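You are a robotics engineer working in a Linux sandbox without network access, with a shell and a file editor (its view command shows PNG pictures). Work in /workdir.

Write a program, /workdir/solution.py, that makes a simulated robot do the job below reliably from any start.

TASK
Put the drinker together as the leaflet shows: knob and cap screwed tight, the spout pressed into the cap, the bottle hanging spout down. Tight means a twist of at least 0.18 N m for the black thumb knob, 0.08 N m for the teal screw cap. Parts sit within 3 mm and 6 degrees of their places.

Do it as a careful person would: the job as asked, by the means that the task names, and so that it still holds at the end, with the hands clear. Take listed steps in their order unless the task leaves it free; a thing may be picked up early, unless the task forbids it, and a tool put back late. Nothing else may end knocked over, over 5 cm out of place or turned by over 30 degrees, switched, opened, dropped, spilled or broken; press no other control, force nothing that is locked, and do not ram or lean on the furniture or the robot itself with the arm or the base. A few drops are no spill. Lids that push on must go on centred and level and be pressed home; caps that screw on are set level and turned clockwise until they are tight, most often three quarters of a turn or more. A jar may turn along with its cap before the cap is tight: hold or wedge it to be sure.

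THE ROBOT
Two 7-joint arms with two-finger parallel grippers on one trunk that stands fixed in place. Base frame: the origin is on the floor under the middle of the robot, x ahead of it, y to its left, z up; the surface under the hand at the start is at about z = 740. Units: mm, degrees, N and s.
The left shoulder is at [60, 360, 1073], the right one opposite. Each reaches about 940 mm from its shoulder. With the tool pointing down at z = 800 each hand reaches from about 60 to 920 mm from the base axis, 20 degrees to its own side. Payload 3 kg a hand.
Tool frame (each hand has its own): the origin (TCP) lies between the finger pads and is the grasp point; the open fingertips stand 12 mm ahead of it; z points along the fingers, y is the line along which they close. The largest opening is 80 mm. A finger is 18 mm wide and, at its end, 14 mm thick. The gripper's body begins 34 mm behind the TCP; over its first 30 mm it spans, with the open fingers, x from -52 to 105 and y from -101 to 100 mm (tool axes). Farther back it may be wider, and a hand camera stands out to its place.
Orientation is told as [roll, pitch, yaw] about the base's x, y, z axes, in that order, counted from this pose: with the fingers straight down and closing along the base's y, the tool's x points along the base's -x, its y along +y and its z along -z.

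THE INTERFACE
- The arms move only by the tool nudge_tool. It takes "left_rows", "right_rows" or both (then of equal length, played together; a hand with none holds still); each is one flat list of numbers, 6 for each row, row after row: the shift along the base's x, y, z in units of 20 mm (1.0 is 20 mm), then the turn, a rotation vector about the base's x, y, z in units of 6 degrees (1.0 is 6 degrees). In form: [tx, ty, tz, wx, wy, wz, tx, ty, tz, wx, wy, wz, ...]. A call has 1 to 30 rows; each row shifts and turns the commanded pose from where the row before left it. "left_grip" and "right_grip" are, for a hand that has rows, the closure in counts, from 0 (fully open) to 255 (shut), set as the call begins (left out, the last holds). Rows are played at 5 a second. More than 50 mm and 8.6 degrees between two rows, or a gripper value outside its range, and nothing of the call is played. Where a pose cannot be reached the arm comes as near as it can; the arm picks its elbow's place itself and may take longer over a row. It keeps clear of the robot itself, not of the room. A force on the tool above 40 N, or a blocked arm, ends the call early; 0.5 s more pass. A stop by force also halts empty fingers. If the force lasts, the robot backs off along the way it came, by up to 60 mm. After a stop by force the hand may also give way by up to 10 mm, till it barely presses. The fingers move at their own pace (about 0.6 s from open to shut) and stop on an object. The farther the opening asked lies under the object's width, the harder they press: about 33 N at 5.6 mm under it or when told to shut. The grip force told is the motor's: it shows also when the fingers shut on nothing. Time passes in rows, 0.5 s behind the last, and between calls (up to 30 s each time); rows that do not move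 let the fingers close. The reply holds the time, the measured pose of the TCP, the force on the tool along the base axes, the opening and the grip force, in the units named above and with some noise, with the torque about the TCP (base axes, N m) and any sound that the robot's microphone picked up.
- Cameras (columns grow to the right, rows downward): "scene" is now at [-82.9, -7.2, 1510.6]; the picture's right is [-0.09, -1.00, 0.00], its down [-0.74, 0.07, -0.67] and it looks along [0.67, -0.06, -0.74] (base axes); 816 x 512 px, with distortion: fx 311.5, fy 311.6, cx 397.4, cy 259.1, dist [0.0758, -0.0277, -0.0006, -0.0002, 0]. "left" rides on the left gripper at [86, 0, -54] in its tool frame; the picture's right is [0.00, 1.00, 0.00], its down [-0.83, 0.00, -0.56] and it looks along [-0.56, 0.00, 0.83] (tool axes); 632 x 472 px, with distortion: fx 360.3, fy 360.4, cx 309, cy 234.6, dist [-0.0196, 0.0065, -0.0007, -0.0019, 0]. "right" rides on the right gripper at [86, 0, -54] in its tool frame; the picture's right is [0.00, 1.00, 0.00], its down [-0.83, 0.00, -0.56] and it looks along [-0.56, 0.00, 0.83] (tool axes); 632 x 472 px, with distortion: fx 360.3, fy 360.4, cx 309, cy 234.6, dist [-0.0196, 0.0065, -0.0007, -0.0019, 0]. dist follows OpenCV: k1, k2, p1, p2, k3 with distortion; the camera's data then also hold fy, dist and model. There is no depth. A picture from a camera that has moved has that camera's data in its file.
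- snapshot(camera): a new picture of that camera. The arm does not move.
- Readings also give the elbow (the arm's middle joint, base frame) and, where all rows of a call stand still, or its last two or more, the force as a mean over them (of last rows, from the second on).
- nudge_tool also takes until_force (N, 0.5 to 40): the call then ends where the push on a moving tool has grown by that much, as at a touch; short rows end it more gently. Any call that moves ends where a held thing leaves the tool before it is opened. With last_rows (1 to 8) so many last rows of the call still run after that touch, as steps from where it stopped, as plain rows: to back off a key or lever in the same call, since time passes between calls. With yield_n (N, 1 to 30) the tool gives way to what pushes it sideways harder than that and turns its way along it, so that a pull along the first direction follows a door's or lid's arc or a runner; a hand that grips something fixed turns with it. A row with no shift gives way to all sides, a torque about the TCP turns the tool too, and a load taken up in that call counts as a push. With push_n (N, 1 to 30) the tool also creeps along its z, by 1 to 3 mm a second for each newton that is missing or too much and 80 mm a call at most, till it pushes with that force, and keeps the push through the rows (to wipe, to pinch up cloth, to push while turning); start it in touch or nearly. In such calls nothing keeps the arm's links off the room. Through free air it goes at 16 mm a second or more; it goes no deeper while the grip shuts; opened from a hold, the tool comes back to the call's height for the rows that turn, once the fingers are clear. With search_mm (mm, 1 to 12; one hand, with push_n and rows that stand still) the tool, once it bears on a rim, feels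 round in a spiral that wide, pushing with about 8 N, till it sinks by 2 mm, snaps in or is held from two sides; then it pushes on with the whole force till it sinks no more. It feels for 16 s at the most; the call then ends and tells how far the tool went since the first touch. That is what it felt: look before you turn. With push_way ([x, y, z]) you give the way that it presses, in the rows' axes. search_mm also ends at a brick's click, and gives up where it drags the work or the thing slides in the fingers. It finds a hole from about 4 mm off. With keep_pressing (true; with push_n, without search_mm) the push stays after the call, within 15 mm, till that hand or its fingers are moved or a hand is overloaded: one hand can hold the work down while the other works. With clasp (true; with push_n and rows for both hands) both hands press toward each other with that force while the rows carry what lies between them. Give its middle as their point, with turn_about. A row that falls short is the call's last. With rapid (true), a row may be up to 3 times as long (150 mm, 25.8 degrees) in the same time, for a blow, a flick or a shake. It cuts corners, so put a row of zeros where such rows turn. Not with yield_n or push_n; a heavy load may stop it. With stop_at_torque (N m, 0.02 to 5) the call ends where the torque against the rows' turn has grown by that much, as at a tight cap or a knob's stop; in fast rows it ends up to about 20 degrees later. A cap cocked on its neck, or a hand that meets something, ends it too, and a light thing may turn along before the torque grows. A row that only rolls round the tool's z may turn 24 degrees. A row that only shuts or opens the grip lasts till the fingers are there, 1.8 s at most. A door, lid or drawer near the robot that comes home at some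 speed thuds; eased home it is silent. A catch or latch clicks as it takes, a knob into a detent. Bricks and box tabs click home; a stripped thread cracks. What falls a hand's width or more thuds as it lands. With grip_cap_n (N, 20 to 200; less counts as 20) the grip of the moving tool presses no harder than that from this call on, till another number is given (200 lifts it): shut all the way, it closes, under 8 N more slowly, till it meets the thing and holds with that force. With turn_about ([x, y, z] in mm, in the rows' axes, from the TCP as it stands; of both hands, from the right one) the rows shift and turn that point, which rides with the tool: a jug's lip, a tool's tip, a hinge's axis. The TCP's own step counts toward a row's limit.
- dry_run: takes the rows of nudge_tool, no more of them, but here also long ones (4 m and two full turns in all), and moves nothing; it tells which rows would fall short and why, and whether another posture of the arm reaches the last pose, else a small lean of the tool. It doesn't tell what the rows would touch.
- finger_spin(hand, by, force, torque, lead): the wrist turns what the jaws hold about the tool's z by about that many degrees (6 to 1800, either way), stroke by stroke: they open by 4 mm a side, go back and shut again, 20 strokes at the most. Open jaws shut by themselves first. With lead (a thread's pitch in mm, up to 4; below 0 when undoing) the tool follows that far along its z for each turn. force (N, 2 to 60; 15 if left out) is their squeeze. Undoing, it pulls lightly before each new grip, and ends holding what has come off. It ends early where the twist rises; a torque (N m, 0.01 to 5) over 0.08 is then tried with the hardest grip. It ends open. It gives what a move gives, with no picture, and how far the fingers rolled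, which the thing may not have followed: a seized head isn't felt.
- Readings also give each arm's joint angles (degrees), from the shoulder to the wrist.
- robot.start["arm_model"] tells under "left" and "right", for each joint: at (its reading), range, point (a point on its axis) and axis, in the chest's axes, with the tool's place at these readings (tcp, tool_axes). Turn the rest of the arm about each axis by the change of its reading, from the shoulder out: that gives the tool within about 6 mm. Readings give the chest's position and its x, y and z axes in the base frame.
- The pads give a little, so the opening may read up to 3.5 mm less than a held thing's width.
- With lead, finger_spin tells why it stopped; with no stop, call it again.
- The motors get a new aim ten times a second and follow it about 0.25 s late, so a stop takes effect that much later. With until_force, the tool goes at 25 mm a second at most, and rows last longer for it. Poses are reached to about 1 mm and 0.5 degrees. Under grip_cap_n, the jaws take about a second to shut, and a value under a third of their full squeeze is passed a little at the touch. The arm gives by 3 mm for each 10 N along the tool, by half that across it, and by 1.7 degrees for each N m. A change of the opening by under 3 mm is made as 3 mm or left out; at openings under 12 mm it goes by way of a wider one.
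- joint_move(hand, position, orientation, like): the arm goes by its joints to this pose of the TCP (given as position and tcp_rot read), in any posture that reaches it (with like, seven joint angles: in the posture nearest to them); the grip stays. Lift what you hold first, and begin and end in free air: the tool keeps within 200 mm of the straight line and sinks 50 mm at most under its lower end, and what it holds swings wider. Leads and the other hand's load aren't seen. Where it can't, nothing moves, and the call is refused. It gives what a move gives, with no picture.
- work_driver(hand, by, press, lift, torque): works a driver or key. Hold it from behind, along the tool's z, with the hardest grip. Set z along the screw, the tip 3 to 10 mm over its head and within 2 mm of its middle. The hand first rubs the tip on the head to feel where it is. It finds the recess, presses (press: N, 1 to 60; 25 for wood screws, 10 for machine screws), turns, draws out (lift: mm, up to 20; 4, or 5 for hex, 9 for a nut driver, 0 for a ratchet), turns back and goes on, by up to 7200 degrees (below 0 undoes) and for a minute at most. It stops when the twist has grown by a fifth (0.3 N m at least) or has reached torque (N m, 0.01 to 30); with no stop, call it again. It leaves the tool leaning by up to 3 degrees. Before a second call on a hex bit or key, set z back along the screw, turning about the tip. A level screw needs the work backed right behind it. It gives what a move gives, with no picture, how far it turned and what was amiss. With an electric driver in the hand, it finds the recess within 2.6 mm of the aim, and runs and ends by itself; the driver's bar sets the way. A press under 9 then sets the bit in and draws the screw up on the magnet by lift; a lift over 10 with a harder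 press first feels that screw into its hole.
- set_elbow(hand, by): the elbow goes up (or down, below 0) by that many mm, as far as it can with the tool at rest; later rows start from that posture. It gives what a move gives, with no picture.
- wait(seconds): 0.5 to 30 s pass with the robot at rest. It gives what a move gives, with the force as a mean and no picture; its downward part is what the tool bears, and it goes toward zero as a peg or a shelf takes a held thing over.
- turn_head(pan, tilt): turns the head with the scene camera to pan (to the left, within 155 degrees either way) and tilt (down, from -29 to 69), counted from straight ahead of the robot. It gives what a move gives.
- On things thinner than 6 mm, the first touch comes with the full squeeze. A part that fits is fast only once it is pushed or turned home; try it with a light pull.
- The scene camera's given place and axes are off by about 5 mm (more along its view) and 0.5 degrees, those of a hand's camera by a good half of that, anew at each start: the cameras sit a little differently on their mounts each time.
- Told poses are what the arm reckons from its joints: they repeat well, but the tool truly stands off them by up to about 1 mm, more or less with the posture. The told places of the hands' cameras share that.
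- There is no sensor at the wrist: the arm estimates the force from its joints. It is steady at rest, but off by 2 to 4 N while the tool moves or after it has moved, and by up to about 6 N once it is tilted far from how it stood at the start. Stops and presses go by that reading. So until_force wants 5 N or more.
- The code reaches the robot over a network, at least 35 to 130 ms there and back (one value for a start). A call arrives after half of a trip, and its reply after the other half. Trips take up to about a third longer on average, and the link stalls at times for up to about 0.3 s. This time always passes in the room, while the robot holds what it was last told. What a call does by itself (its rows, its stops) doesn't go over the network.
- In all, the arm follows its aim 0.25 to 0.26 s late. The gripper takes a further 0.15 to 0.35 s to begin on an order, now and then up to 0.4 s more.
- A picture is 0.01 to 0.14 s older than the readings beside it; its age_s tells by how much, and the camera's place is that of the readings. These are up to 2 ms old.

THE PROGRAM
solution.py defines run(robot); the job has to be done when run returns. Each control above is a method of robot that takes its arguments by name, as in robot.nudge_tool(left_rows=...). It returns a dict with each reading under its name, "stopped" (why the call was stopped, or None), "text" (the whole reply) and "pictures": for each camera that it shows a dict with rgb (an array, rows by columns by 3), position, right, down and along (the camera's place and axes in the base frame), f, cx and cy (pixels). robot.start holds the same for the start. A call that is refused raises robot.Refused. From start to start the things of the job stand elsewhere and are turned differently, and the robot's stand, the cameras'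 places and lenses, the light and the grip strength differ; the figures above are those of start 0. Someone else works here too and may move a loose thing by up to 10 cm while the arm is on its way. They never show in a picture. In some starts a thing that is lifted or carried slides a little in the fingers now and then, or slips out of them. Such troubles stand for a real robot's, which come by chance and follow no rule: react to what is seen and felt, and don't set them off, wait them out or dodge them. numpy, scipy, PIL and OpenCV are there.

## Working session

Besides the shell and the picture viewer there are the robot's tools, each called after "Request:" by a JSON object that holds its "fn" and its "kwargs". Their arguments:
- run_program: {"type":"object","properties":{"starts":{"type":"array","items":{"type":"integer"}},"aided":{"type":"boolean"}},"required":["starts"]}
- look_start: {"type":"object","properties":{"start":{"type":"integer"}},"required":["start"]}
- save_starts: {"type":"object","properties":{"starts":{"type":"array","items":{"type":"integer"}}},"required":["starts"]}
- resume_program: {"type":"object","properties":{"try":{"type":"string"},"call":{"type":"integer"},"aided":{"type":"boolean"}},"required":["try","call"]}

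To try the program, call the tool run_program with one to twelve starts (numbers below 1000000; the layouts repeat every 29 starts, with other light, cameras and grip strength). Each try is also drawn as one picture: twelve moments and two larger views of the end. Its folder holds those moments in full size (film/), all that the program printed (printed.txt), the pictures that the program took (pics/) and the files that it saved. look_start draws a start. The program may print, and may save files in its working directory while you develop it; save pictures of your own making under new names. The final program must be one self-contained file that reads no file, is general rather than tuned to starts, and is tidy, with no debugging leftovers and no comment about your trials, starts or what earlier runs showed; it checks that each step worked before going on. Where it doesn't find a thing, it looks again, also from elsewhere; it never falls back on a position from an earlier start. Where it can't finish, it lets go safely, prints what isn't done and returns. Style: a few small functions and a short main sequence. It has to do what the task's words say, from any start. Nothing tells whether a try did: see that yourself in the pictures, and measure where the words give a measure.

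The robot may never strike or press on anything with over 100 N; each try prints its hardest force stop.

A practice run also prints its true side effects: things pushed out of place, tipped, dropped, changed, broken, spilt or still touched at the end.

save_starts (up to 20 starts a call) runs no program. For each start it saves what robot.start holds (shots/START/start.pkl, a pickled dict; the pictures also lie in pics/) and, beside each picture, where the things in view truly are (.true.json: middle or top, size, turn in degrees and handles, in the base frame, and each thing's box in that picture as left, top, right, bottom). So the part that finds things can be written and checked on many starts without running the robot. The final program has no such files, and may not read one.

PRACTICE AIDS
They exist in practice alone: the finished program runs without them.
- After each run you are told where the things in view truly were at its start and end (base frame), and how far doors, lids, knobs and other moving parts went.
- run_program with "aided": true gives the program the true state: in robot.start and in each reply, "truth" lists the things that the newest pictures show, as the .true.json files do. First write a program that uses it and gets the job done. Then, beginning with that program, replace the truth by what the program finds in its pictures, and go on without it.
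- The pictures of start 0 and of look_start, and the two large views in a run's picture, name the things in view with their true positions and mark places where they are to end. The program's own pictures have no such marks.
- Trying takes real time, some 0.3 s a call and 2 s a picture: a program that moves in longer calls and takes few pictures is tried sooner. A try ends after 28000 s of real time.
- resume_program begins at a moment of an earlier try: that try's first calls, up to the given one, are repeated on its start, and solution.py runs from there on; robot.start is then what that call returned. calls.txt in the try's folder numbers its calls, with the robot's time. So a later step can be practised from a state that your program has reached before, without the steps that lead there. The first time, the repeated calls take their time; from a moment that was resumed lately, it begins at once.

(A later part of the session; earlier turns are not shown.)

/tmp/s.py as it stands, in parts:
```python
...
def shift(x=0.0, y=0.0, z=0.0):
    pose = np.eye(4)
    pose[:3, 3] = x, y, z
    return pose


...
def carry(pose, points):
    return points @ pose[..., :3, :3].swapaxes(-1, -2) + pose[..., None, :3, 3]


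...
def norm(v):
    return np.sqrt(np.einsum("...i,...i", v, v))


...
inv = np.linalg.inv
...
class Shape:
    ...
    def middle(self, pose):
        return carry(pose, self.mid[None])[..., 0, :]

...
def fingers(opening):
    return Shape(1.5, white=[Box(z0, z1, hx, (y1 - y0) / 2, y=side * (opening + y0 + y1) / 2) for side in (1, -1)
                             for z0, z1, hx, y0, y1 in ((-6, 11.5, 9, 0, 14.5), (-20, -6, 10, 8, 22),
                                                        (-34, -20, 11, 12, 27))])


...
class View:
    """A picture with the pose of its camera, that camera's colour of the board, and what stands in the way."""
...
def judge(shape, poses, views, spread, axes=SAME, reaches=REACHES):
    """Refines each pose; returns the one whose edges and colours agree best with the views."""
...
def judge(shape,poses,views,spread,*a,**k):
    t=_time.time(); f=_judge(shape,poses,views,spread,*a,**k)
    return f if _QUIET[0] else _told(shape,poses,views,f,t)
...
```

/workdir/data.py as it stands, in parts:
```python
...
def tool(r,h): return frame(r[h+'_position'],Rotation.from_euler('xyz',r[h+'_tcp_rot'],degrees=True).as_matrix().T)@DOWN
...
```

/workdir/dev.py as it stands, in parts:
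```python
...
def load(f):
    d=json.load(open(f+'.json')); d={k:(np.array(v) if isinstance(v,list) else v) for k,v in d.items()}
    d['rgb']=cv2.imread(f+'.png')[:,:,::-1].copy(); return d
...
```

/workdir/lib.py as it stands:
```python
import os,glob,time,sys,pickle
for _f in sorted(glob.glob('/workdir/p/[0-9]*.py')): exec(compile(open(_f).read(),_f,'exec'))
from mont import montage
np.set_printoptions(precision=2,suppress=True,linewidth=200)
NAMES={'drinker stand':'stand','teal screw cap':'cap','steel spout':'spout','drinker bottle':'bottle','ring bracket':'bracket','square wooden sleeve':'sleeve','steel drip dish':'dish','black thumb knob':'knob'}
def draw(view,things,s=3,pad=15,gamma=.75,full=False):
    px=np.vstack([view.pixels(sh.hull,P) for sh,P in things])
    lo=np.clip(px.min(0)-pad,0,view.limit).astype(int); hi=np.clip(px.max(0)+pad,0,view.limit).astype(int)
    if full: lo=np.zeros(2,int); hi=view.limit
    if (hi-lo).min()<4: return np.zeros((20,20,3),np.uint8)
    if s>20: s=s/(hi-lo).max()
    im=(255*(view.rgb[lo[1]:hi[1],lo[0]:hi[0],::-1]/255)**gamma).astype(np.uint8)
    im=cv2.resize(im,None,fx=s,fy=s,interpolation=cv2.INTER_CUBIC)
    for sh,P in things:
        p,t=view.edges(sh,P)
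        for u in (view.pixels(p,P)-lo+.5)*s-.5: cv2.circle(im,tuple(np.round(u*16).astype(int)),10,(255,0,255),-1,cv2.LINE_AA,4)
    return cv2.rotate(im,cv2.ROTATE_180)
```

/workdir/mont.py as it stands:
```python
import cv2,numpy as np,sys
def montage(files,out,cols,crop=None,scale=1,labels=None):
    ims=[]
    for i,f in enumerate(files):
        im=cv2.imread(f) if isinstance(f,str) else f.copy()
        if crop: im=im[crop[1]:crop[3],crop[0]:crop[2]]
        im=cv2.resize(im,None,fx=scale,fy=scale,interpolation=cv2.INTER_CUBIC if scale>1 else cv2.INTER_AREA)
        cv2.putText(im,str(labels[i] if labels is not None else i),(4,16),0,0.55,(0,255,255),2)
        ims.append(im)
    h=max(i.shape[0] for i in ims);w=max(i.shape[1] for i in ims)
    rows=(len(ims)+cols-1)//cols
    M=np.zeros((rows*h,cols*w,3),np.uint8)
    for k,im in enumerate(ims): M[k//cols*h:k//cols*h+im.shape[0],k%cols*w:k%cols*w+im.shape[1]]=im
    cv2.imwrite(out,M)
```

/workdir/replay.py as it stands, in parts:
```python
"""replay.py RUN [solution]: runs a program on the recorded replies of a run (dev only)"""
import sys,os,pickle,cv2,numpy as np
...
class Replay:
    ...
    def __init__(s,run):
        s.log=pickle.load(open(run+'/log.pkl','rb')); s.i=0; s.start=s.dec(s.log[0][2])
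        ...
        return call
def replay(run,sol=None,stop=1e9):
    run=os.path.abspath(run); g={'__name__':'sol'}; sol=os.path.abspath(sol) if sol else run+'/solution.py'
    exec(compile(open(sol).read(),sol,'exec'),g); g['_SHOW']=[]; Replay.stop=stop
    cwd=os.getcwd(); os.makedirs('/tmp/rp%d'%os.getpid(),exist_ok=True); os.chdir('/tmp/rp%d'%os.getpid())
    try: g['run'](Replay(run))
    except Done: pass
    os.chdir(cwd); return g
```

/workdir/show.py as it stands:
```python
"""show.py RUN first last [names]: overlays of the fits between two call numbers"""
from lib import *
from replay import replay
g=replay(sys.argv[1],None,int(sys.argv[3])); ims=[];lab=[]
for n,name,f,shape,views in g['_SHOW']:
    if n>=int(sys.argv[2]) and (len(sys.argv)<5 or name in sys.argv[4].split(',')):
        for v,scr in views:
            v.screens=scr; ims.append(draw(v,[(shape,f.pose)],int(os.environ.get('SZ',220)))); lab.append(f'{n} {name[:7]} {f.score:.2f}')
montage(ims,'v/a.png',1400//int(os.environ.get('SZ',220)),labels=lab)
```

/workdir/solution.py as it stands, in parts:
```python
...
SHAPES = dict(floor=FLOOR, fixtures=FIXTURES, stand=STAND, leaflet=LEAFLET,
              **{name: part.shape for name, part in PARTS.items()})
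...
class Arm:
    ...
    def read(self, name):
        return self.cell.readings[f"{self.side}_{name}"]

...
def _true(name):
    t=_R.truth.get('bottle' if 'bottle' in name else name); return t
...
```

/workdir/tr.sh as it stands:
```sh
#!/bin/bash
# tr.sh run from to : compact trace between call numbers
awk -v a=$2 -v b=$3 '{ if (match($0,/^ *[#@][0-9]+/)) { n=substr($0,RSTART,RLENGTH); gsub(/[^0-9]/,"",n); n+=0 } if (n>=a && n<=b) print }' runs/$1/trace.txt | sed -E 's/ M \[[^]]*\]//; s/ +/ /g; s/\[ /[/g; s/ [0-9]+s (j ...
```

View /workdir/runs/024_start28/film.png

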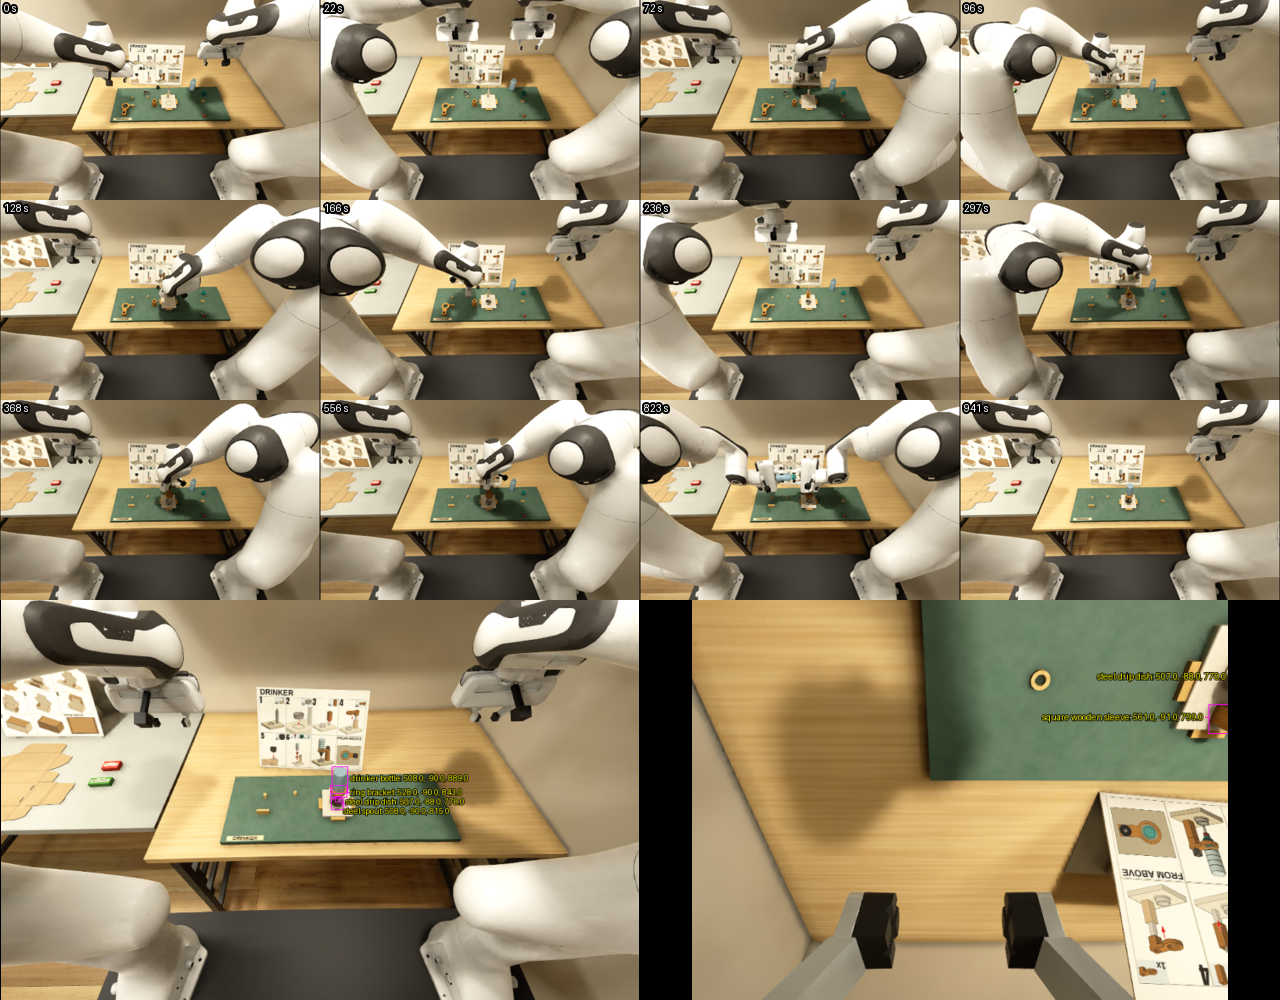

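```bash
cd /workdir && sed -i 's/s\/ +\/ \/g;/s\/ +\/ \/g; s\/stops so far.*N\/\/;/' tr.sh && ./tr.sh 024_start37 326 341; echo; grep -n "passed its limit" runs/024_start37/trace.txt | head -1 | cut -c1-260;  grep -n "passed its limit\|stops so far" runs/024_start28/trace.txt | head -1 | cut -c1-360; grep -n "stops so far" runs/024_start37/trace.txt | head -1 | cut -c1-360
```

```text
 @326 judge cap n0 v1 score 0.29 err [0.6 0.6 0.4] tilt 0/0 at [548. -302. 887.]
 in hand cap: origin [0.1 -0.1 14. ] change [0.1 0. -0. ] turn [-0. -0.2 0. ]
 @326 judge bottle n1 v1 score 0.54 err [0.8 0.7 0.6] tilt 0/0 at [548. -302. 807.]
 #327 joint r [548.5 -301.4 883.2] [-0.2 -0.2 45.3] F [1.3 1.5 -0.3] op 29.0 
 @329 judge cap n0 v1 score 0.28 err [0.6 0.4 0.2] tilt 0/0 at [548. -302. 881.]
 in hand cap: origin [0.1 -0. 14. ] change [0.1 0. -0. ] turn [-0. -0. -0.]
 @329 judge bottle n1 v1 score 0.52 err [0.8 0.5 0.7] tilt 0/0 at [548. -302. 807.]
 #330 joint r [548.6 -301.4 883.3] [-0.2 -0.2 45.3] F [1.2 1.5 -0.5] op 29.0 
 #331 nudge r [549. -301.3 864.1] [-0.3 -0.2 45.3] F [0.9 1. -0.1] op 29.0 {'until_force': 6}  | row 9: touch
 #332 finge r [548.9 -301.9 863.2] [-0.2 -0.2 -44.6] F [0. 0.5 -0.7] op 45.3 {'by': 450, 'torque': 0.1, 'lead': 3}  | fingers rolled: 450.0 | strokes: 4
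 #333 joint r [548.9 -301.9 863.2] [-0.2 -0.2 -44.6] F [0.1 0.5 -0.8] op 45.3 
 #334 nudge r [548.9 -301.4 862.7] [-0.2 -0.2 -44.6] F [0.1 0. -0.6] op 29.7 {'right_grip': 255} 
 #335 nudge r [548.7 -301.6 892.8] [-0.2 -0.2 -44.6] F [-0.1 -0.3 -1.8] op 29.7 
 @337 judge bottle n1 v1 score 0.07 err [-5.6 -0.5 -31.3] tilt 0/5 at [554. -301. 839.]
 @337 judge bottle n1 v1 score 0.09 err [-5.2 0.8 -1.3] tilt 0/5 at [554. -301. 839.]
!! TROUBLE the cap has not caught the thread
 #338 nudge l [520.2 355.7 1107.4] [0.2 0.1 0. ] F [-1.6 -1. -0.4] op 46.0 {'left_grip': 108} 
 #339 joint r [533.6 51.5 892.9] [0. 0.1 89.8] F [0.5 0.1 -0.5] op 28.8 
 #340 joint r [536.1 54. 855.9] [-0.1 0.2 90.2] F [0.8 0.9 0.4] op 29.2  (the readings are from after the stop); the commanded pose is now the measured one
!! TROUBLE the right arm was stopped on its way: stopped (right hand): the force on the tool passed its limit at 40 N (the readings are from after the stop); the commanded pose is now the measured one
 #341 nudge l [520.2 356. 1107.3] [0.2 0.1 0. ] F [-1.1 -0.9 0.1] op 55.9 {'left_grip': 76} 

86:   #97 194s nudge r [605.2 -88.  788.8] [ -0.1 -14.2  45. ] F [0.8 0.5 0.8] M [-0.2, 0.24, -0.09] op 38.0 {'push_n': 8, 'push_way': [-0.0, -0.0, -1.0], 'search_mm': 4} the right tool went since the first touch: [-1.4, 2.4, 0.0] | stops so far: 1, the hardes
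59:   #71 138s nudge r [506.  -88.6 788.5] [ -0.1 -14.3  45.1] F [-0.9  1.4  0.3] M [-0.08, 0.04, 0.01] op 38.0 {'push_n': 8, 'push_way': [-0.0, -0.0, -1.0], 'search_mm': 4} the right tool went since the first touch: [-0.7, 2.2, 0.0] | stops so far: 1, the hardest at 40 N | stopped in row 1 (right hand): the force on the tool passed its limit at 40 N (the re
86:   #97 194s nudge r [605.2 -88.  788.8] [ -0.1 -14.2  45. ] F [0.8 0.5 0.8] M [-0.2, 0.24, -0.09] op 38.0 {'push_n': 8, 'push_way': [-0.0, -0.0, -1.0], 'search_mm': 4} the right tool went since the first touch: [-1.4, 2.4, 0.0] | stops so far: 1, the hardest at 40 N | stopped in row 1 (right hand): the force on the tool passed its limit at 40 N (the readi
```

```bash
cd /workdir && ./tr.sh 024_start0 508 528; echo ...; ./tr.sh 024_start0 571 580
```

```text
 #508 joint l [521.5 51.3 982.4] [-29.9 10.4 -36.7] F [1.3 0.7 1.1] op 41.0 
 #509 joint l [557.1 -40.1 1031.8] [0.2 0.9 -90.2] F [3. 0.4 0.7] op 41.0 
 #510 joint l [557.2 -40.1 987.7] [0.2 0.8 -90.1] F [1.3 0.8 1.1] op 41.0 
 @512 judge whole bottle n0 v1 score 0.44 err [-0.3 -0.4 -0.6] tilt 180/180 at [558. -39. 965.]
 in hand whole bottle: origin [0.8 0.3 -27.3] change [-0.1 0.1 0. ] turn [0. 0.3 0. ]
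 @512 judge bracket n1 v1 score 0.39 err [0.5 -0.7 -0.1] tilt 0/0 at [578. -40. 843.]
 #513 joint l [557.3 -40.8 984.3] [0.2 0.8 -91.1] F [2.5 -0.2 1. ] op 41.0 
 @515 judge whole bottle n0 v1 score 0.44 err [0.5 -0.1 -0.1] tilt 180/180 at [557. -40. 962.]
 in hand whole bottle: origin [1. 0.2 -27.4] change [0.2 -0.1 -0. ] turn [-0.1 -0.1 -0. ]
 @515 judge bracket n1 v1 score 0.40 err [0.4 -0.9 0. ] tilt 0/0 at [578. -40. 843.]
 #516 joint l [557.3 -40.9 943.5] [0.2 0.8 -91.1] F [0.2 0.4 0.5] op 41.0 
 @518 judge whole bottle n0 v1 score 0.47 err [0.5 -0.3 -0.2] tilt 180/180 at [557. -40. 920.]
 in hand whole bottle: origin [1.2 0. -27.4] change [0.2 -0.2 -0.1] turn [-0.1 -0.1 -0. ]
 @518 judge bracket n1 v1 score 0.44 err [0.6 -1. -0.3] tilt 0/0 at [578. -40. 843.]
 #519 joint l [557.4 -41. 942.4] [0.2 0.8 -91.1] F [-0.2 0.9 0.5] op 41.0 
 #520 nudge l [557.8 -41. 911.3] [0.2 0.9 -91.1] F [2.2 -0.2 1.4] op 41.0 {'until_force': 6} row 15: touch
 #521 nudge l [553.5 -39.8 912.7] [2. 0.2 -89.5] F [6.5 -0.8 -1.6] op 41.0 {'push_n': 10, 'push_way': [-0.0, -0.0, -1.0], 'search_mm': 4} the left tool went since the first touch: [-4.4, 1.3, 1.5] | row 1: it s
 #522 nudge l [554.1 -39.9 911.9] [2.3 0.2 -89.5] F [4.1 0. 0.1] op 41.0 {'until_force': 6} row 3: touch
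 #523 nudge l [557.2 -38.6 911.7] [0.9 0.3 -87.5] F [-0.2 0.5 8.2] op 41.0 {'push_n': 10, 'push_way': [-0.0, -0.0, -1.0], 'search_mm': 4} the left tool went since the first touch: [3.2, 1.2, -0.4]
 #524 nudge l [557. -38.4 911.8] [0.8 0.2 -87.4] F [0.4 -1.2 1.7] op 41.0 {'until_force': 6} row 2: touch
 #525 nudge l [556.9 -38.9 911.4] [0.7 -0.2 -86.3] F [-4.4 -2.9 10. ] op 41.0 {'push_n': 10, 'push_way': [-0.0, -0.0, -1.0], 'search_mm': 4} the left tool went since the first touch: [-0.3, -0.6, -0.3]
!! TROUBLE the whole bottle does not go into its place
 #526 nudge r [519.5 -420.3 1107.5] [-0.2 -0.2 -0.1] F [1.2 -0.7 -0.5] op 36.0 {'right_grip': 140} 
 #527 nudge l [558.8 -37. 987.4] [1.2 -0.1 -85.9] F [1.7 -0.6 0.5] op 41.0 
 #528 joint l [557.8 -40.5 991.9] [0. 1. -90.] F [1.7 -1.6 0.7] op 41.0 
...
 #571 joint l [556.9 -40.3 941.8] [-0.1 2.3 -90.8] F [1.2 0.2 0. ] op 41.0 
 @573 judge whole bottle n0 v1 score 0.46 err [-0.2 -0.5 0.2] tilt 180/180 at [557. -39. 920.]
 in hand whole bottle: origin [1.7 -0.1 -28.6] change [-0.2 -0. -0.1] turn [-0. 0.1 -0. ]
 @573 judge bracket n1 v1 score 0.44 err [-0.1 -0.1 -0. ] tilt 0/0 at [578. -40. 843.]
 #574 joint l [557. -40.2 941.5] [-0.2 1.8 -90.7] F [1.5 0.2 0.1] op 41.0 
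 #575 nudge l [556.9 -40.2 910.1] [-0.2 1.9 -90.8] F [2. -0.4 1.3] op 41.0 {'until_force': 6} row 15: touch
 #576 nudge l [556.9 -40.2 910.1] [-0.2 1.9 -90.8] F [1.9 -0.5 1.2] op 52.2 {'left_grip': 89} 
 #577 nudge l [556.8 -40.2 940. ] [-0.2 1.8 -90.8] F [-0.6 1.8 1.2] op 52.2 
 #578 nudge l [557.4 -40.5 972.2] [-0.2 1.8 -90.8] F [-0.1 0.3 -1.1] op 52.2 
 #579 joint l [552.3 -39.4 1014.4] [0. 19.9 180. ] F [2.2 0.2 1.5] op 52.2 
```

```bash
cd /workdir && ./tr.sh 024_start0 133 149; echo ...; ./tr.sh 024_start0 163 176;  echo ...; ./tr.sh 024_start41 148 163; echo ...; ./tr.sh 024_start36 430 439
```

```text
 @134 judge bracket n15 v2 score 0.70 err [0.5 0.2 0.1] tilt 0/0 at [526. 190. 773.]
 plan bracket left cost 4.9 w28 at [0. 1.2 31. ] dir [-0. 0. -1.]
 #135 nudge l [505.8 162. 912.1] [-0.1 5. 60. ] F [2.6 1.1 1.7] op 38.9 {'left_grip': 133} 
 #136 joint l [493.8 195.8 892.2] [-0.2 0.2 -12.2] F [3.6 0.7 0.6] op 38.9 
 #137 joint l [494.1 195.5 818.6] [-0.2 0.3 -12.1] F [1.4 -1.2 1.2] op 38.9 
 @139 judge bracket n1 v1 score 0.73 err [0.8 0.1 -0.1] tilt 0/0 at [526. 190. 773.]
 #140 joint l [494.9 195.7 810.5] [-0.2 0.2 -12. ] F [0.6 -1.2 1.2] op 38.9 
 #141 nudge l [494.5 195.9 788.3] [-0.2 0.3 -12.1] F [0.3 -1.3 0.9] op 38.9 {'until_force': 8} 
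 #142 nudge l [494.5 196. 788.3] [-0.2 0.3 -12. ] F [0.4 -1.3 1. ] op 26.6 {'left_grip': 255} 
 #143 nudge l [494.1 196. 817.3] [-0.2 0.3 -12.1] F [1.4 0.5 0.6] op 26.6 
 @145 judge bracket n0 v1 score 0.53 err [0.5 -0. -0.9] tilt 0/0 at [526. 190. 803.]
 in hand bracket: origin [-0. 0.6 31.1] change [-0.1 -0.6 -0.2] turn [0. 0.1 -0.8]
 #146 nudge l [494. 196.1 912. ] [-0.2 0.3 -12.1] F [1.5 -0.6 -0.6] op 26.6 
 #147 joint l [530.9 151.8 917. ] [-0.1 0.1 -45.9] F [2.6 -1.7 0.8] op 0.0 heard: thud | stopped (left hand): the held thing left the tool; the commanded pose is now the measured one
!! TROUBLE the bracket slipped out of the fingers
 #148 nudge l [530.4 154. 917.8] [-0.1 0.1 -45.7] F [2.9 -1.9 1.2] op 10.1 {'left_grip': 223} 
 #149 nudge r [519.4 -420. 1106.6] [0.1 0.1 0.1] F [-0.5 0.6 -0.7] op 79.6 {'right_grip': 0} 
...
 #163 nudge l [596.1 113.6 909.6] [-0.1 4.9 149.9] F [2.4 -0.9 0.9] op 38.2 {'left_grip': 133} 
 #164 nudge l [596.4 113.4 912. ] [-0.1 4.9 149.9] F [2.4 -1.3 0.4] op 38.2 
 #165 joint l [545.6 145.7 911.9] [-0.2 32.9 -38. ] F [2.3 -1. -0.5] op 38.2 
 #166 joint l [545.7 144.9 820. ] [-0.2 33.1 -38. ] F [3.2 -1.3 -0.2] op 38.2 
 @168 judge bracket n1 v1 score 0.65 err [0. -0.4 -0.6] tilt 18/18 at [567. 131. 766.]
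 #169 joint l [545.6 145.1 811.2] [-0.2 32.9 -38. ] F [2. -1.6 0. ] op 38.2 
 #170 nudge l [545.5 145.2 789.4] [-0.2 32.9 -38. ] F [1.7 -2.5 0.1] op 38.2 {'until_force': 8} 
 #171 nudge l [545.5 145.2 789.5] [-0.2 33. -38. ] F [2. -2.2 0.4] op 26.6 {'left_grip': 255} 
 #172 nudge l [545.6 145.5 819.5] [-0.2 33. -38. ] F [2.2 -0.7 1.5] op 26.6 
 @174 judge bracket n0 v1 score 0.51 err [-0.2 -0.8 -0.8] tilt 18/18 at [567. 131. 796.]
 in hand bracket: origin [-7.2 0.8 29.7] change [0. -0.4 -0.3] turn [-0.2 0.4 -0.6]
 #175 nudge l [545.4 145.4 932.7] [-0.2 32.7 -38. ] F [2. -0.9 1.1] op 0.0 row 4: the held thing left the tool; the commanded pose is now the measured one
!! TROUBLE the bracket slipped out of the fingers
 #176 nudge l [545.5 145.6 932.2] [-0.2 32.8 -38. ] F [2. -2.3 0.7] op 10.1 {'left_grip': 223} 
...
 #148 joint l [575. 289.6 909.1] [0.1 4.9 60. ] F [-0.1 0. -0.9] op 49.3 
 @150 judge bracket n8 v2 score 0.59 err [-0.4 0.8 -1.4] tilt 18/18 at [592. 318. 766.]
 plan bracket left cost 3.3 w28 at [-0. 1.2 31. ] dir [0. 0. -1.]
 #151 nudge l [575. 289.7 909.2] [0.1 4.9 60. ] F [-0.2 -0.1 -0.8] op 38.4 {'left_grip': 133} 
 #152 joint l [618.1 313.8 891.9] [-0.3 -17.7 -13.8] F [0.1 0.3 -0.9] op 38.4 
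 #153 joint l [617.6 313.7 819. ] [0.1 -17.9 -13.9] F [0.7 1.9 0. ] op 38.4 
 @155 judge bracket n1 v1 score 0.69 err [0.1 0.2 -1.3] tilt 18/18 at [592. 318. 766.]
 #156 joint l [617.9 312.8 810.8] [0.2 -17.9 -14. ] F [-0.2 1.4 0.6] op 38.4 
 #157 nudge l [618.1 312.6 788.8] [0.2 -17.9 -13.9] F [-1.1 1.8 -1. ] op 38.4 {'until_force': 8} 
 #158 nudge l [618.2 312.7 788.7] [0.2 -17.9 -14.4] F [-1. 0.7 -0.7] op 26.7 {'left_grip': 255} 
 #159 nudge l [618.7 312.8 819.2] [0. -17.5 -14.4] F [-0.4 0.1 -0.5] op 26.7 
 @161 judge bracket n0 v1 score 0.57 err [-0.1 0.4 -1. ] tilt 18/18 at [592. 318. 796.]
 in hand bracket: origin [-0.1 -1. 30.6] change [0.1 0.2 -0.2] turn [0.3 -0. -0.6]
 #162 nudge l [617.9 312.8 911.5] [0. -17.6 -14.2] F [0.6 0.2 0. ] op 0.0 row 4: the held thing left the tool; the commanded pose is now the measured one
!! TROUBLE the bracket slipped out of the fingers
 #163 nudge l [618. 312.7 911.6] [-0.1 -17.6 -14.2] F [0.6 0.2 0.4] op 9.9 {'left_grip': 223} 
...
 #430 nudge r [590.1 -286.8 802. ] [0.1 -1.4 -77.6] F [0.8 -0.9 -0.2] op 6.2 
 @432 judge spout n0 v1 score 0.29 err [-0.4 0.3 0.6] tilt 89/91 at [589. -280. 795.]
 in hand spout: origin [28. -0. 6.1] change [-0. -0. -0.2] turn [0. 0.3 0. ]
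 #433 nudge r [590.3 -287. 892.4] [0.1 -1.4 -77.6] F [1.6 0. -2. ] op 6.2 
 #434 joint r [519.9 -394.7 1107.1] [-0.1 -0.1 -0.1] F [2.2 0.2 -0.8] op 6.1 
 #435 joint l [492.9 -79.5 1022.6] [162.7 89.9 -107.1] F [2.3 -0.2 -1.8] op 41.3 
 @437 judge shut bottle n0 v1 score 0.59 err [0. 0.7 0.3] tilt 92/92 at [493. -101. 1022.]
 in hand shut bottle: origin [1.6 0.3 -29.1] change [1.3 0.3 -2. ] turn [0.5 -2.1 0. ]
 #438 joint r [497.2 -255.6 1027.4] [0.4 1.4 -85.1] F [0.4 -1.2 -0.4] op 0.0 heard: thud | stopped (right hand): the held thing left the tool; the commanded pose is now the measured one
!! TROUBLE the spout slipped out of the fingers
 #439 nudge r [497.2 -255.7 1027.2] [0.3 1.4 -85.1] F [0.3 -1.3 -0.5] op 10.0 {'right_grip': 223} 
```

```bash
cd /workdir && ./tr.sh 024_start0 192 218 170; echo ...; ./tr.sh 024_start0 281 289 170;  echo ...; ./tr.sh 024_start41 267 273 170; echo ...; ./tr.sh 024_start37 204 209 170; echo ...;  ./tr.sh 024_start28 281 288 170; echo; ./tr.sh 024_start32 101 105 400
```

```text
 #192 joint l [531.9 57.1 892.2] [0.2 30.3 62. ] F [0.3 0.1 -1.7] op 33.8 
 #193 joint l [531.8 57. 813.2] [0.3 30.4 62. ] F [1.1 0.3 2.1] op 33.8 
 @195 judge bracket n1 v1 score 0.59 err [-0.2 -0. -0.2] tilt 180/180 at [547. 85. 773.]
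 #196 joint l [532.5 56.7 804.6] [0.2 30.3 62. ] F [0.2 -1.6 2.1] op 33.8 
 #197 nudge l [532. 57.1 783.3] [0.2 30.3 62. ] F [0.8 -1.9 2.3] op 33.8 {'until_force': 8} 
 #198 nudge l [532. 57.2 782.9] [0.2 30.2 62. ] F [1.2 -1.8 2. ] op 23.4 {'left_grip': 255} 
 #199 nudge l [532.1 57.6 811.7] [0.3 30.3 62. ] F [-0.3 -0.5 0.1] op 23.4 
 @201 judge bracket n0 v1 score 0.47 err [0.1 -0.4 -0.4] tilt 180/180 at [547. 86. 802.]
 in hand bracket: origin [4.1 0. -4.6] change [-0.2 0. -0.1] turn [0.1 -0. 0. ]
 #202 nudge l [531.7 57.4 931.6] [0.3 30.2 62. ] F [2.6 0.5 -0.5] op 23.4 
 #203 joint l [542.1 170.4 1022.3] [-136.1 89.7 -46.4] F [1.7 0.7 0.9] op 23.4 
 @205 judge bracket n0 v1 score 0.47 err [0.3 -0.6 -0.2] tilt 120/120 at [542. 178. 990.]
 in hand bracket: origin [4.1 0. -4.7] change [-0. -0. -0.] turn [0.1 0. -0. ]
 #206 nudge r [520.6 -419.9 1107.2] [0.2 0.1 0.2] F [-0.2 -0.7 -0.4] op 72.4 {'right_grip': 25} 
 #207 joint r [525.3 52.2 1011.9] [123.5 58.5 21.8] F [-3.1 -1.2 -0.1] op 72.4 
 #208 joint r [526. 51.9 927. ] [123.5 58.4 21.8] F [-3.5 -0.6 0.2] op 72.4 
 #209 joint r [535.8 125.9 950. ] [123.4 58.5 21.7] F [-3.1 0. -0.6] op 72.4 
 @211 judge bracket n1 v1 score 0.65 err [-0.4 -0.1 -0.5] tilt 120/120 at [543. 178. 990.]
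 #212 joint r [539.8 153.6 957.1] [123.6 58.4 21.7] F [-2.7 0. -0.8] op 72.4 
 #213 nudge r [542.9 175.6 964.5] [123.6 58.4 21.6] F [-2.3 -0.5 -0.7] op 72.4 {'until_force': 8} 
 #214 nudge r [542.8 175.6 964.4] [123.6 58.4 21.6] F [-2.5 -0.5 -0.7] op 50.8 {'right_grip': 255} 
 #215 nudge l [542.5 169.8 1022.1] [-128.1 89.8 -37.9] F [1.3 2.6 2. ] op 44.6 {'left_grip': 114} 
 #216 nudge l [542.1 280.1 1021.9] [-119.2 89.8 -28.9] F [3.3 1. 0.6] op 44.6 
!! TROUBLE there is no room to set the bracket down
 #217 nudge l [542.2 279.8 1021.9] [-126.5 89.8 -36.3] F [3.3 1.1 0.4] op 54.4 {'left_grip': 80} 
 #218 nudge l [542.3 390.3 1022.3] [-110.4 89.8 -20.2] F [2.8 0.9 0.4] op 54.4 
...
 @282 judge knob n12 v2 score 0.57 err [-0.4 0.1 0.3] tilt 0/0 at [688. -54. 765.]
 plan knob None
 plan knob left cost 5.8 w26 at [-0.8 0. 14.9] dir [0.3 0. -1. ]
 #283 nudge l [519.9 380. 1106.9] [0. 0. 0.1] F [1.7 -0.4 0.7] op 35.6 {'left_grip': 140} 
 #284 joint r [519.7 -420.3 1106.8] [-0.2 -0.1 0.1] F [1.3 -0.3 0.7] op 61.9 
 #285 joint l [688.2 -53.7 891.6] [0.1 -15. -134.8] F [2. -0.4 1.1] op 35.6 
 #286 joint l [688.5 -54. 802.1] [0. -15. -134.7] F [1.4 -1.1 2.2] op 35.6 
 @288 judge knob n1 v1 score 0.00 err [28.1 -65.6 0.3] tilt 0/0 at [659. 12. 765.]
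!! TROUBLE the knob is no longer where it was
 #289 nudge l [688.3 -53.5 801.8] [0.1 -15. -134.7] F [1.9 -0.9 2. ] op 45.7 {'left_grip': 109} 
...
 @267 judge knob n13 v2 score 0.46 err [-1. 1.1 -0.7] tilt 0/0 at [744. 278. 765.]
 plan knob left cost 2.5 w26 at [-0. 0. 15.] dir [0. 0. -1.]
 #268 nudge l [726.1 248.8 906.4] [0. 5. 59.9] F [0.6 1.2 2. ] op 35.6 {'left_grip': 140} 
 #269 joint l [743. 279.1 892.1] [-0.2 -0.1 -29.8] F [-0.9 0.5 0.5] op 35.6 
 #270 joint l [743.1 279. 801.3] [-0.2 0. -29.8] F [0.9 0.9 0.7] op 35.6 
 @272 judge knob n1 v1 score 0.00 err [33.3 -64.6 -0.7] tilt 0/0 at [710. 343. 765.]
!! TROUBLE the knob is no longer where it was
 #273 nudge l [743. 279.2 800.9] [-0.2 -0.1 -29.7] F [1. 1.1 0.6] op 45.6 {'left_grip': 109} 
...
 #204 joint l [520.1 355.3 1107.1] [-0.1 -0.1 -0.2] F [-1.8 -1. 1. ] op 38.0 
 #205 joint r [714.3 8.3 892.6] [0. 0.1 103.9] F [0.1 1.5 -1.1] op 36.8 
 #206 joint r [714.5 7.5 803.1] [0. 0.1 103.8] F [1.2 1.4 -1.3] op 36.8 
 @208 judge knob n1 v1 score 0.00 err [-11.7 -70.4 0.4] tilt 0/0 at [726. 78. 765.]
!! TROUBLE the knob is no longer where it was
 #209 nudge l [520.1 355.5 1107. ] [-0.1 0. 0.2] F [-2.4 -0.2 0.6] op 48.1 {'left_grip': 102} 
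...
 @281 judge capped bottle n0 v1 score 0.28 err [-2.4 -1.8 -8.3] tilt 79/90 at [495. 55. 1021.]
 in hand capped bottle: origin [-19.2 -0.5 102.3] change [0.1 -0.1 0. ] turn [0. 0.1 0. ]
 #282 nudge l [520.2 355.3 1107.1] [-0.1 -0.1 0. ] F [-1.1 -0.4 -0.1] op 61.5 {'left_grip': 57} 
 #283 joint l [491.7 202.7 1011.9] [-101.5 -0.1 0.2] F [2.3 1.3 -0.3] op 61.5 
 #284 joint l [491.6 202.6 982.7] [-101.6 -0.1 0.2] F [2.9 2. -0.2] op 61.5 
 #285 joint l [492.2 125. 998.3] [-101.5 0. 0.2] F [2.8 3.1 -0.8] op 61.5 
 @287 judge capped bottle n1 v1 score 0.06 err [-2.6 -1.6 -6.9] tilt 78/90 at [495. 55. 1020.]
!! TROUBLE the capped bottle is no longer where it was
 #288 nudge l [492.2 124.6 998.1] [-101.5 0. 0.2] F [2.5 2.7 -0.5] op 71.6 {'left_grip': 27} 

 #101 nudge l [713.5 202.1 840.7] [0.3 45. 168.3] F [-0.3 -1.3 -1.4] op 23.5 
 @103 judge sleeve n0 v1 score 0.38 err [0.3 0.2 -0.1] tilt 0/0 at [715. 201. 814.]
 in hand sleeve: origin [-37.5 0.1 40. ] change [-0.1 0.1 -0. ] turn [-0.1 -0.1 -0.1]
 #104 nudge l [713.3 201.3 931.4] [0.4 45.1 168.3] F [0.5 -0.9 -2. ] op 23.5 
 REFUSED joint_move {'hand': 'left', 'position': [608.6680006045575, 9.483035003504336, 935.5906917732704], 'orientation': [-0.1985331984856075, 45.08377739058968, 179.76754983083464], 'like': [32.3361207371099, 20.609503679890974, -0.0024245801061400464, 118.25435904892981, -87.8778408684825, 22.287717180623197, -68.39059655578764]} it found no way there; nothing moved
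!! TROUBLE joint_move was refused: it found no way there; nothing moved
```

```bash
cd /workdir && python3 - <<'E'
import pickle,numpy as np
np.set_printoptions(precision=1,suppress=True,linewidth=200)
log=pickle.load(open('runs/024_start32/log.pkl','rb'))
print(log[0][2]['arm_model']['left']['range'])
for i in list(range(93,106))+[108,111,113,115]:
    n,k,r=log[i]
    if n in('joint_move','nudge_tool'): print(i,n,np.array(k.get('position',[])),np.array(k.get('orientation',[])),np.array(k.get('like',[])),'->', r if isinstance(r,str) else (r['left_joint angles'],r['left_elbow']))
E
SZ=340 python3 show.py runs/024_start28 272 287
```

```text
[[-164.0, 164.0], [-99.0, 99.0], [-164.0, 164.0], [6.0, 174.0], [-164.0, 164.0], [-33.0, 179.0], [-209.0, 119.0]]
93 nudge_tool [] [] [] -> ([16.2, 29.7, -1.0, 98.2, 6.8, 53.6, 71.1], [279.3, 298.0, 1307.2])
94 joint_move [713.7 201.8 891.8] [  0.   45.  168.3] [ 35.4  34.5 -17.  102.6 138.    0.2  55.5] -> ([35.7, 34.6, -17.3, 102.7, 137.6, 0.2, 55.7], [273.0, 236.9, 1288.0])
95 joint_move [713.7 201.8 841.3] [  0.   45.  168.3] [ 42.3  41.8 -25.2 102.2 142.6   6.5  56.7] -> ([42.0, 41.5, -25.0, 102.5, 142.4, 6.9, 56.6], [280.2, 207.9, 1260.0])
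98 joint_move [713.8 202.  833.1] [ -0.  45. 168.] [ 42.   41.6 -25.  102.4 142.4   6.9  56.6] -> ([43.8, 43.1, -27.0, 102.5, 142.2, 8.2, 58.4], [279.9, 199.8, 1254.0])
99 nudge_tool [] [] [] -> ([44.6, 46.3, -28.1, 101.5, 145.1, 10.1, 57.3], [286.1, 191.8, 1239.0])
100 nudge_tool [] [] [] -> ([44.6, 46.3, -28.1, 101.5, 145.1, 10.1, 57.3], [286.1, 191.8, 1239.0])
101 nudge_tool [] [] [] -> ([43.4, 42.0, -26.4, 102.8, 141.5, 7.5, 58.6], [279.0, 203.9, 1257.9])
104 nudge_tool [] [] [] -> ([33.4, 29.5, -13.0, 105.2, 124.0, -2.8, 67.8], [259.1, 251.0, 1308.0])
105 joint_move [608.7   9.5 935.6] [ -0.2  45.1 179.8] [ 32.3  20.6  -0.  118.3 -87.9  22.3 -68.4] -> it found no way there; nothing moved
108 joint_move [ 520.6 -130.4  951.8] [ -0.2  45.1 179.8] [ 50.5  22.7   0.2 112.5 -72.   35.3 -71.2] -> it found no way there; nothing moved
111 joint_move [658.9  24.4 981.1] [-30.9  21.   60.5] [ 30.1  20.5  -0.8 113.   54.2  22.8  49.2] -> it found no way there; nothing moved
113 joint_move [ 520.6 -130.4  951.8] [ -0.2  45.1 179.8] [ 50.5  22.7   0.2 112.5 -72.   35.3 -71.2] -> it found no way there; nothing moved
115 joint_move [ 520.6 -130.4  951.8] [ -0.2  45.1 179.8] [ 50.5  22.7   0.2 112.5 -72.   35.3 -71.2] -> it found no way there; nothing moved
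Trouble: the capped bottle is no longer where it was
```

View /workdir/v/a.png

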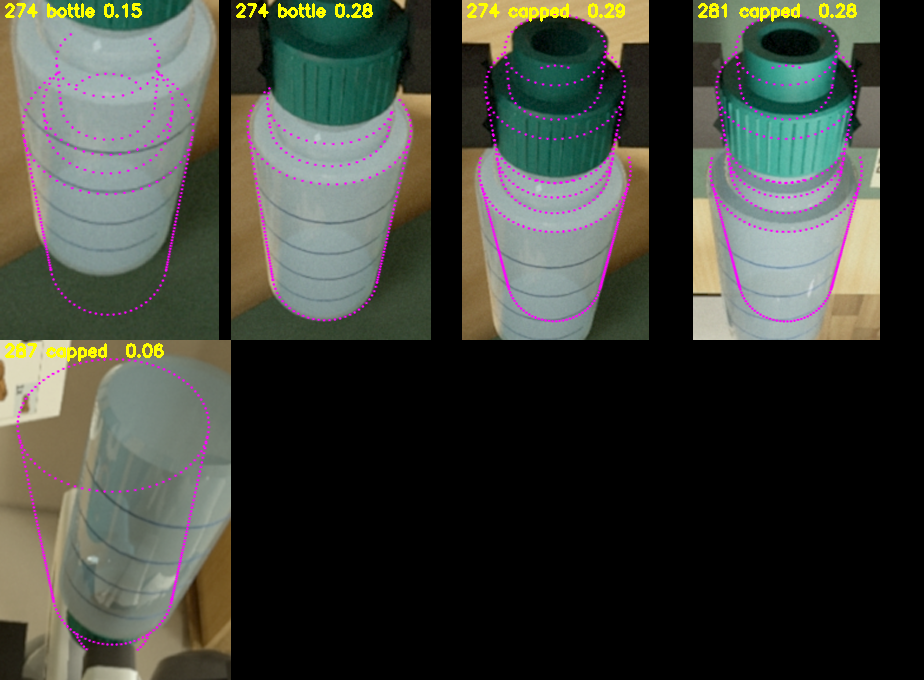

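```bash
cd /workdir && mkdir -p bench && cat > cap.py <<'E'
"""cap.py RUN...: captures the in_hand cases of runs into bench/"""
import sys,pickle,os,numpy as np,cv2
from replay import replay
for run in sys.argv[1:]:
    s=open(run+'/solution.py').read()
    s+='''
_CASES=[]
_ih2=in_hand
def _name(shape): return next((n for n,p in SHAPES.items() if p is shape),None)
def _pack(v): return dict(rgb=cv2.imencode('.png',np.uint8(v.rgb))[1],f=v.focal[0],fy=v.focal[1],cx=v.centre[0],cy=v.centre[1],dist=v.dist,pose=v.pose,green=v.green,screens=[(_name(sh) or float(round(2*(sh.solids[0].mid[1]-sh.solids[0].half[1]))),P) for sh,P in v.screens])
def in_hand(shape,tool,grasp,views):
    f=_ih2(shape,tool,grasp,views); n=_name(shape)
    _CASES.append(dict(call=len(_R.log)-1,name=n,tool=tool,grasp=grasp,view=_pack(views[0]),truth=dict(_true(n) or {}),score=f.score,pose=f.pose)); return f
'''
    p='/tmp/s%d.py'%os.getpid(); open(p,'w').write(s); g=replay(run,p)
    pickle.dump(g['_CASES'],open('bench/'+os.path.basename(run)+'.pkl','wb')); print(run,len(g['_CASES']))
E
(python3 cap.py runs/024_start0 runs/024_start28 runs/024_start32 runs/022_start28 runs/022_start0| grep runs & python3 cap.py runs/024_start36 runs/024_start37 runs/024_start41 runs/022_start32 | grep runs; wait)
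```

```text
Shell command timed out.
Tool interaction exceeded 880.0 seconds.
```

```bash

```

```text
(no output)
```

```bash
cd /workdir; ls -la bench; free -m; ps aux | grep python | head; ls -la runs/024_start0/log.pkl; du -sh runs; df -h /workdir | tail -1
```

```text
total 13948
drwxr-xr-x  2 agent agent     4096 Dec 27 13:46 .
drwxr-xr-x 11 agent agent     4096 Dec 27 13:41 ..
-rw-r--r--  1 agent agent 14274223 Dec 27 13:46 024_start0.pkl
               total        used        free      shared  buff/cache   available
Mem:            3984         238        3845          13          50        3746
Swap:              0           0           0
agent     5742  0.0  0.0   4320  2688 ?        S    13:56   0:00 grep python
-rw-r--r-- 1 agent agent 54746519 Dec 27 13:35 runs/024_start0/log.pkl
2.1G	runs
/dev/vda        252G  3.6G   78G   5% /
```

```bash
cd /workdir && python3 - <<'E'
s=open('replay.py').read()
s=s.replace("def replay(run,sol=None,stop=1e9):","class Keep(list):\n    def __init__(s,first): s.first=first\n    def append(s,x):\n        if x[0]>=s.first: list.append(s,x)\ndef replay(run,sol=None,stop=1e9,first=1e9):").replace("g['_SHOW']=[]","g['_SHOW']=Keep(first)")
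open('replay.py','w').write(s)
s=open('show.py').read()
s=s.replace("int(sys.argv[3])); ims","int(sys.argv[3]),int(sys.argv[2])); ims")
open('show.py','w').write(s)
E
export OMP_NUM_THREADS=1 OPENBLAS_NUM_THREADS=1; (timeout 500 python3 cap.py runs/024_start28 runs/024_start32 runs/022_start28 runs/022_start0 runs/022_start32| grep runs & timeout 500 python3 cap.py runs/024_start36 runs/024_start37 runs/024_start41 | grep runs; wait)
```

```text
runs/024_start28 22
runs/024_start32 3
runs/022_start28 8
runs/022_start0 5
runs/022_start32 8
runs/024_start36 30
runs/024_start37 11
runs/024_start41 22
```

```bash
cd /workdir && cat > t31.py <<'E'
from lib import *
def cases(pat='*'):
    for f in sorted(glob.glob(f'bench/{pat}.pkl')):
        for c in pickle.load(open(f,'rb')):
            c['run']=os.path.basename(f)[:-4]; yield c
def view(c):
    v=c['view']; return View(dict(v,rgb=cv2.imdecode(v['rgb'],1)),v['pose'],v['green'],[(SHAPES[n] if isinstance(n,str) else fingers(int(n)),P) for n,P in v['screens']])
def err(c,pose):
    mid=carry(pose,np.array([[0,0,50.]]))[0] if 'bottle' in c['name'] else SHAPES[c['name']].middle(pose)
    return mid-c['truth']['centre']
if __name__=='__main__':
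  for c in cases():
    if 'capped' in c['name'] or 'shut' in c['name']:
        v=[view(c)]; sh=SHAPES[c['name']]; tool=c['tool']; pad, inside = tool @ shift(z=3), shift(z=-3) @ inv(c['grasp'])
        still = judge(sh, [pad @ inside], v, [0.15, 0.1, 0.15, 0.2, 0.4, 0.2], tool)
        near = judge(sh, [pad @ inside], v, [1.5, 0.1, 1.5, 0.4, 2, 0.4], tool)
        near2 = judge(sh, [pad @ inside], v, [1.5, 0.3, 1.5, 1.5, 2, 0.4], tool)
        print(c['run'],c['call'],c['name'][:4],'was %.2f %.1f'%(c['score'],norm(err(c,c['pose']))),*['| %.2f %s'%(f.score,(err(c,f.pose)@tool[:3,:3]).round(1)) for f in (still,near,near2)])
E
timeout 300 python3 t31.py
```

```text
022_start0 91 capp was 0.30 2.0 | 0.30 [-1.7  0.7  0.7] | 0.33 [-1.5  0.7  0.6] | 0.46 [-0.8 -0.2  0.2]
022_start0 95 capp was 0.33 1.9 | 0.33 [-1.6  0.9 -0.2] | 0.34 [-1.6  0.9 -0.3] | 0.41 [-1.1  0.1 -0.5]
022_start28 91 capp was 0.41 0.9 | 0.32 [-0.4  0.5  0.6] | 0.41 [ 0.3  0.3 -0.8] | 0.48 [ 0.5 -0.1 -0.9]
022_start28 97 capp was 0.40 0.9 | 0.40 [-0.2  0.6 -0.7] | 0.40 [-0.3  0.6 -0.6] | 0.43 [-0.2  0.4 -0.6]
022_start28 137 shut was 0.35 1.5 | 0.35 [-0.2 -0.5  1.3] | 0.42 [ 0.5 -0.6 -0.9] | 0.42 [ 0.5 -0.6 -0.9]
022_start32 91 capp was 0.47 1.1 | 0.19 [-6.  -1.1  0.7] | 0.22 [-5.7 -1.1 -0.2] | 0.22 [-5.7 -1.  -0.3]
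022_start32 98 capp was 0.33 1.1 | 0.33 [-0.6 -0.9  0.1] | 0.33 [-1.  -0.9  0.4] | 0.34 [-1.  -0.8  0.5]
022_start32 138 shut was 0.63 1.4 | 0.50 [ 0.1 -0.1  0.8] | 0.49 [ 0.2 -0.1  0.9] | 0.49 [ 0.2 -0.1  0.9]
024_start0 447 capp was 0.25 1.7 | 0.25 [ 0.2  1.7 -0.3] | 0.26 [-0.1  1.6 -0.7] | 0.37 [-0.7  0.  -0.9]
024_start0 451 capp was 0.26 2.6 | 0.26 [-0.1  2.6  0.3] | 0.27 [0.1 2.5 0. ] | 0.34 [-1.   1.4 -0.2]
024_start0 491 shut was 0.41 0.5 | 0.41 [0.3 0.1 0.4] | 0.51 [ 1.3  0.1 -1.1] | 0.51 [ 1.3  0.1 -1.1]
024_start28 274 capp was 0.29 8.4 | 0.22 [ 1.6 -2.6 -0.1] | 0.25 [ 0.2 -2.5  0.1] | 0.28 [-0.5 -1.6  0.3]
024_start28 281 capp was 0.28 8.8 | 0.28 [-8.3 -2.4 -1.7] | 0.28 [-8.4 -2.5 -1.4] | 0.29 [-8.7 -2.6 -1.4]
024_start28 324 capp was 0.38 0.9 | 0.38 [-0.3 -0.7  0.5] | 0.39 [-0.8 -0.7  0.9] | 0.40 [-0.8 -0.5  0.8]
024_start28 331 capp was 0.44 0.3 | 0.44 [-0.1 -0.1 -0.2] | 0.45 [-0.6 -0.1  0.1] | 0.45 [-0.6 -0.1  0.1]
024_start28 371 shut was 0.40 1.3 | 0.40 [0.2 0.2 1.2] | 0.45 [ 0.7  0.3 -0.6] | 0.46 [ 0.7  0.3 -0.6]
024_start36 390 capp was 0.23 1.8 | 0.23 [-0.4 -1.6  0.8] | 0.23 [-0.6 -1.5  0.4] | 0.30 [-1.1 -0.3  0.4]
024_start36 397 capp was 0.26 2.4 | 0.26 [-0.4 -2.2  0.9] | 0.27 [-0.6 -2.2  0.7] | 0.31 [-0.6 -1.5  0.8]
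024_start36 437 shut was 0.59 0.8 | 0.27 [0.8 0.1 1.3] | 0.59 [ 0.2 -0.  -0.6] | 0.59 [ 0.3 -0.  -0.7]
024_start36 469 shut was 0.55 0.7 | 0.55 [ 0.4  0.3 -0.5] | 0.55 [ 0.5  0.3 -0.4] | 0.55 [ 0.5  0.3 -0.4]
024_start41 398 capp was 0.32 1.4 | 0.24 [-0.4 -0.7  0.6] | 0.32 [-1.2 -0.5 -0.1] | 0.45 [-0.5  0.3 -0.4]
024_start41 405 capp was 0.33 1.1 | 0.33 [-0.9 -0.5  0.3] | 0.33 [-0.8 -0.5  0.3] | 0.38 [-0.6  0.1  0.2]
024_start41 445 shut was 0.52 1.7 | 0.52 [-1.4  0.1  1. ] | 0.58 [-0.9  0.1 -0.7] | 0.58 [-0.9  0.1 -0.7]
```

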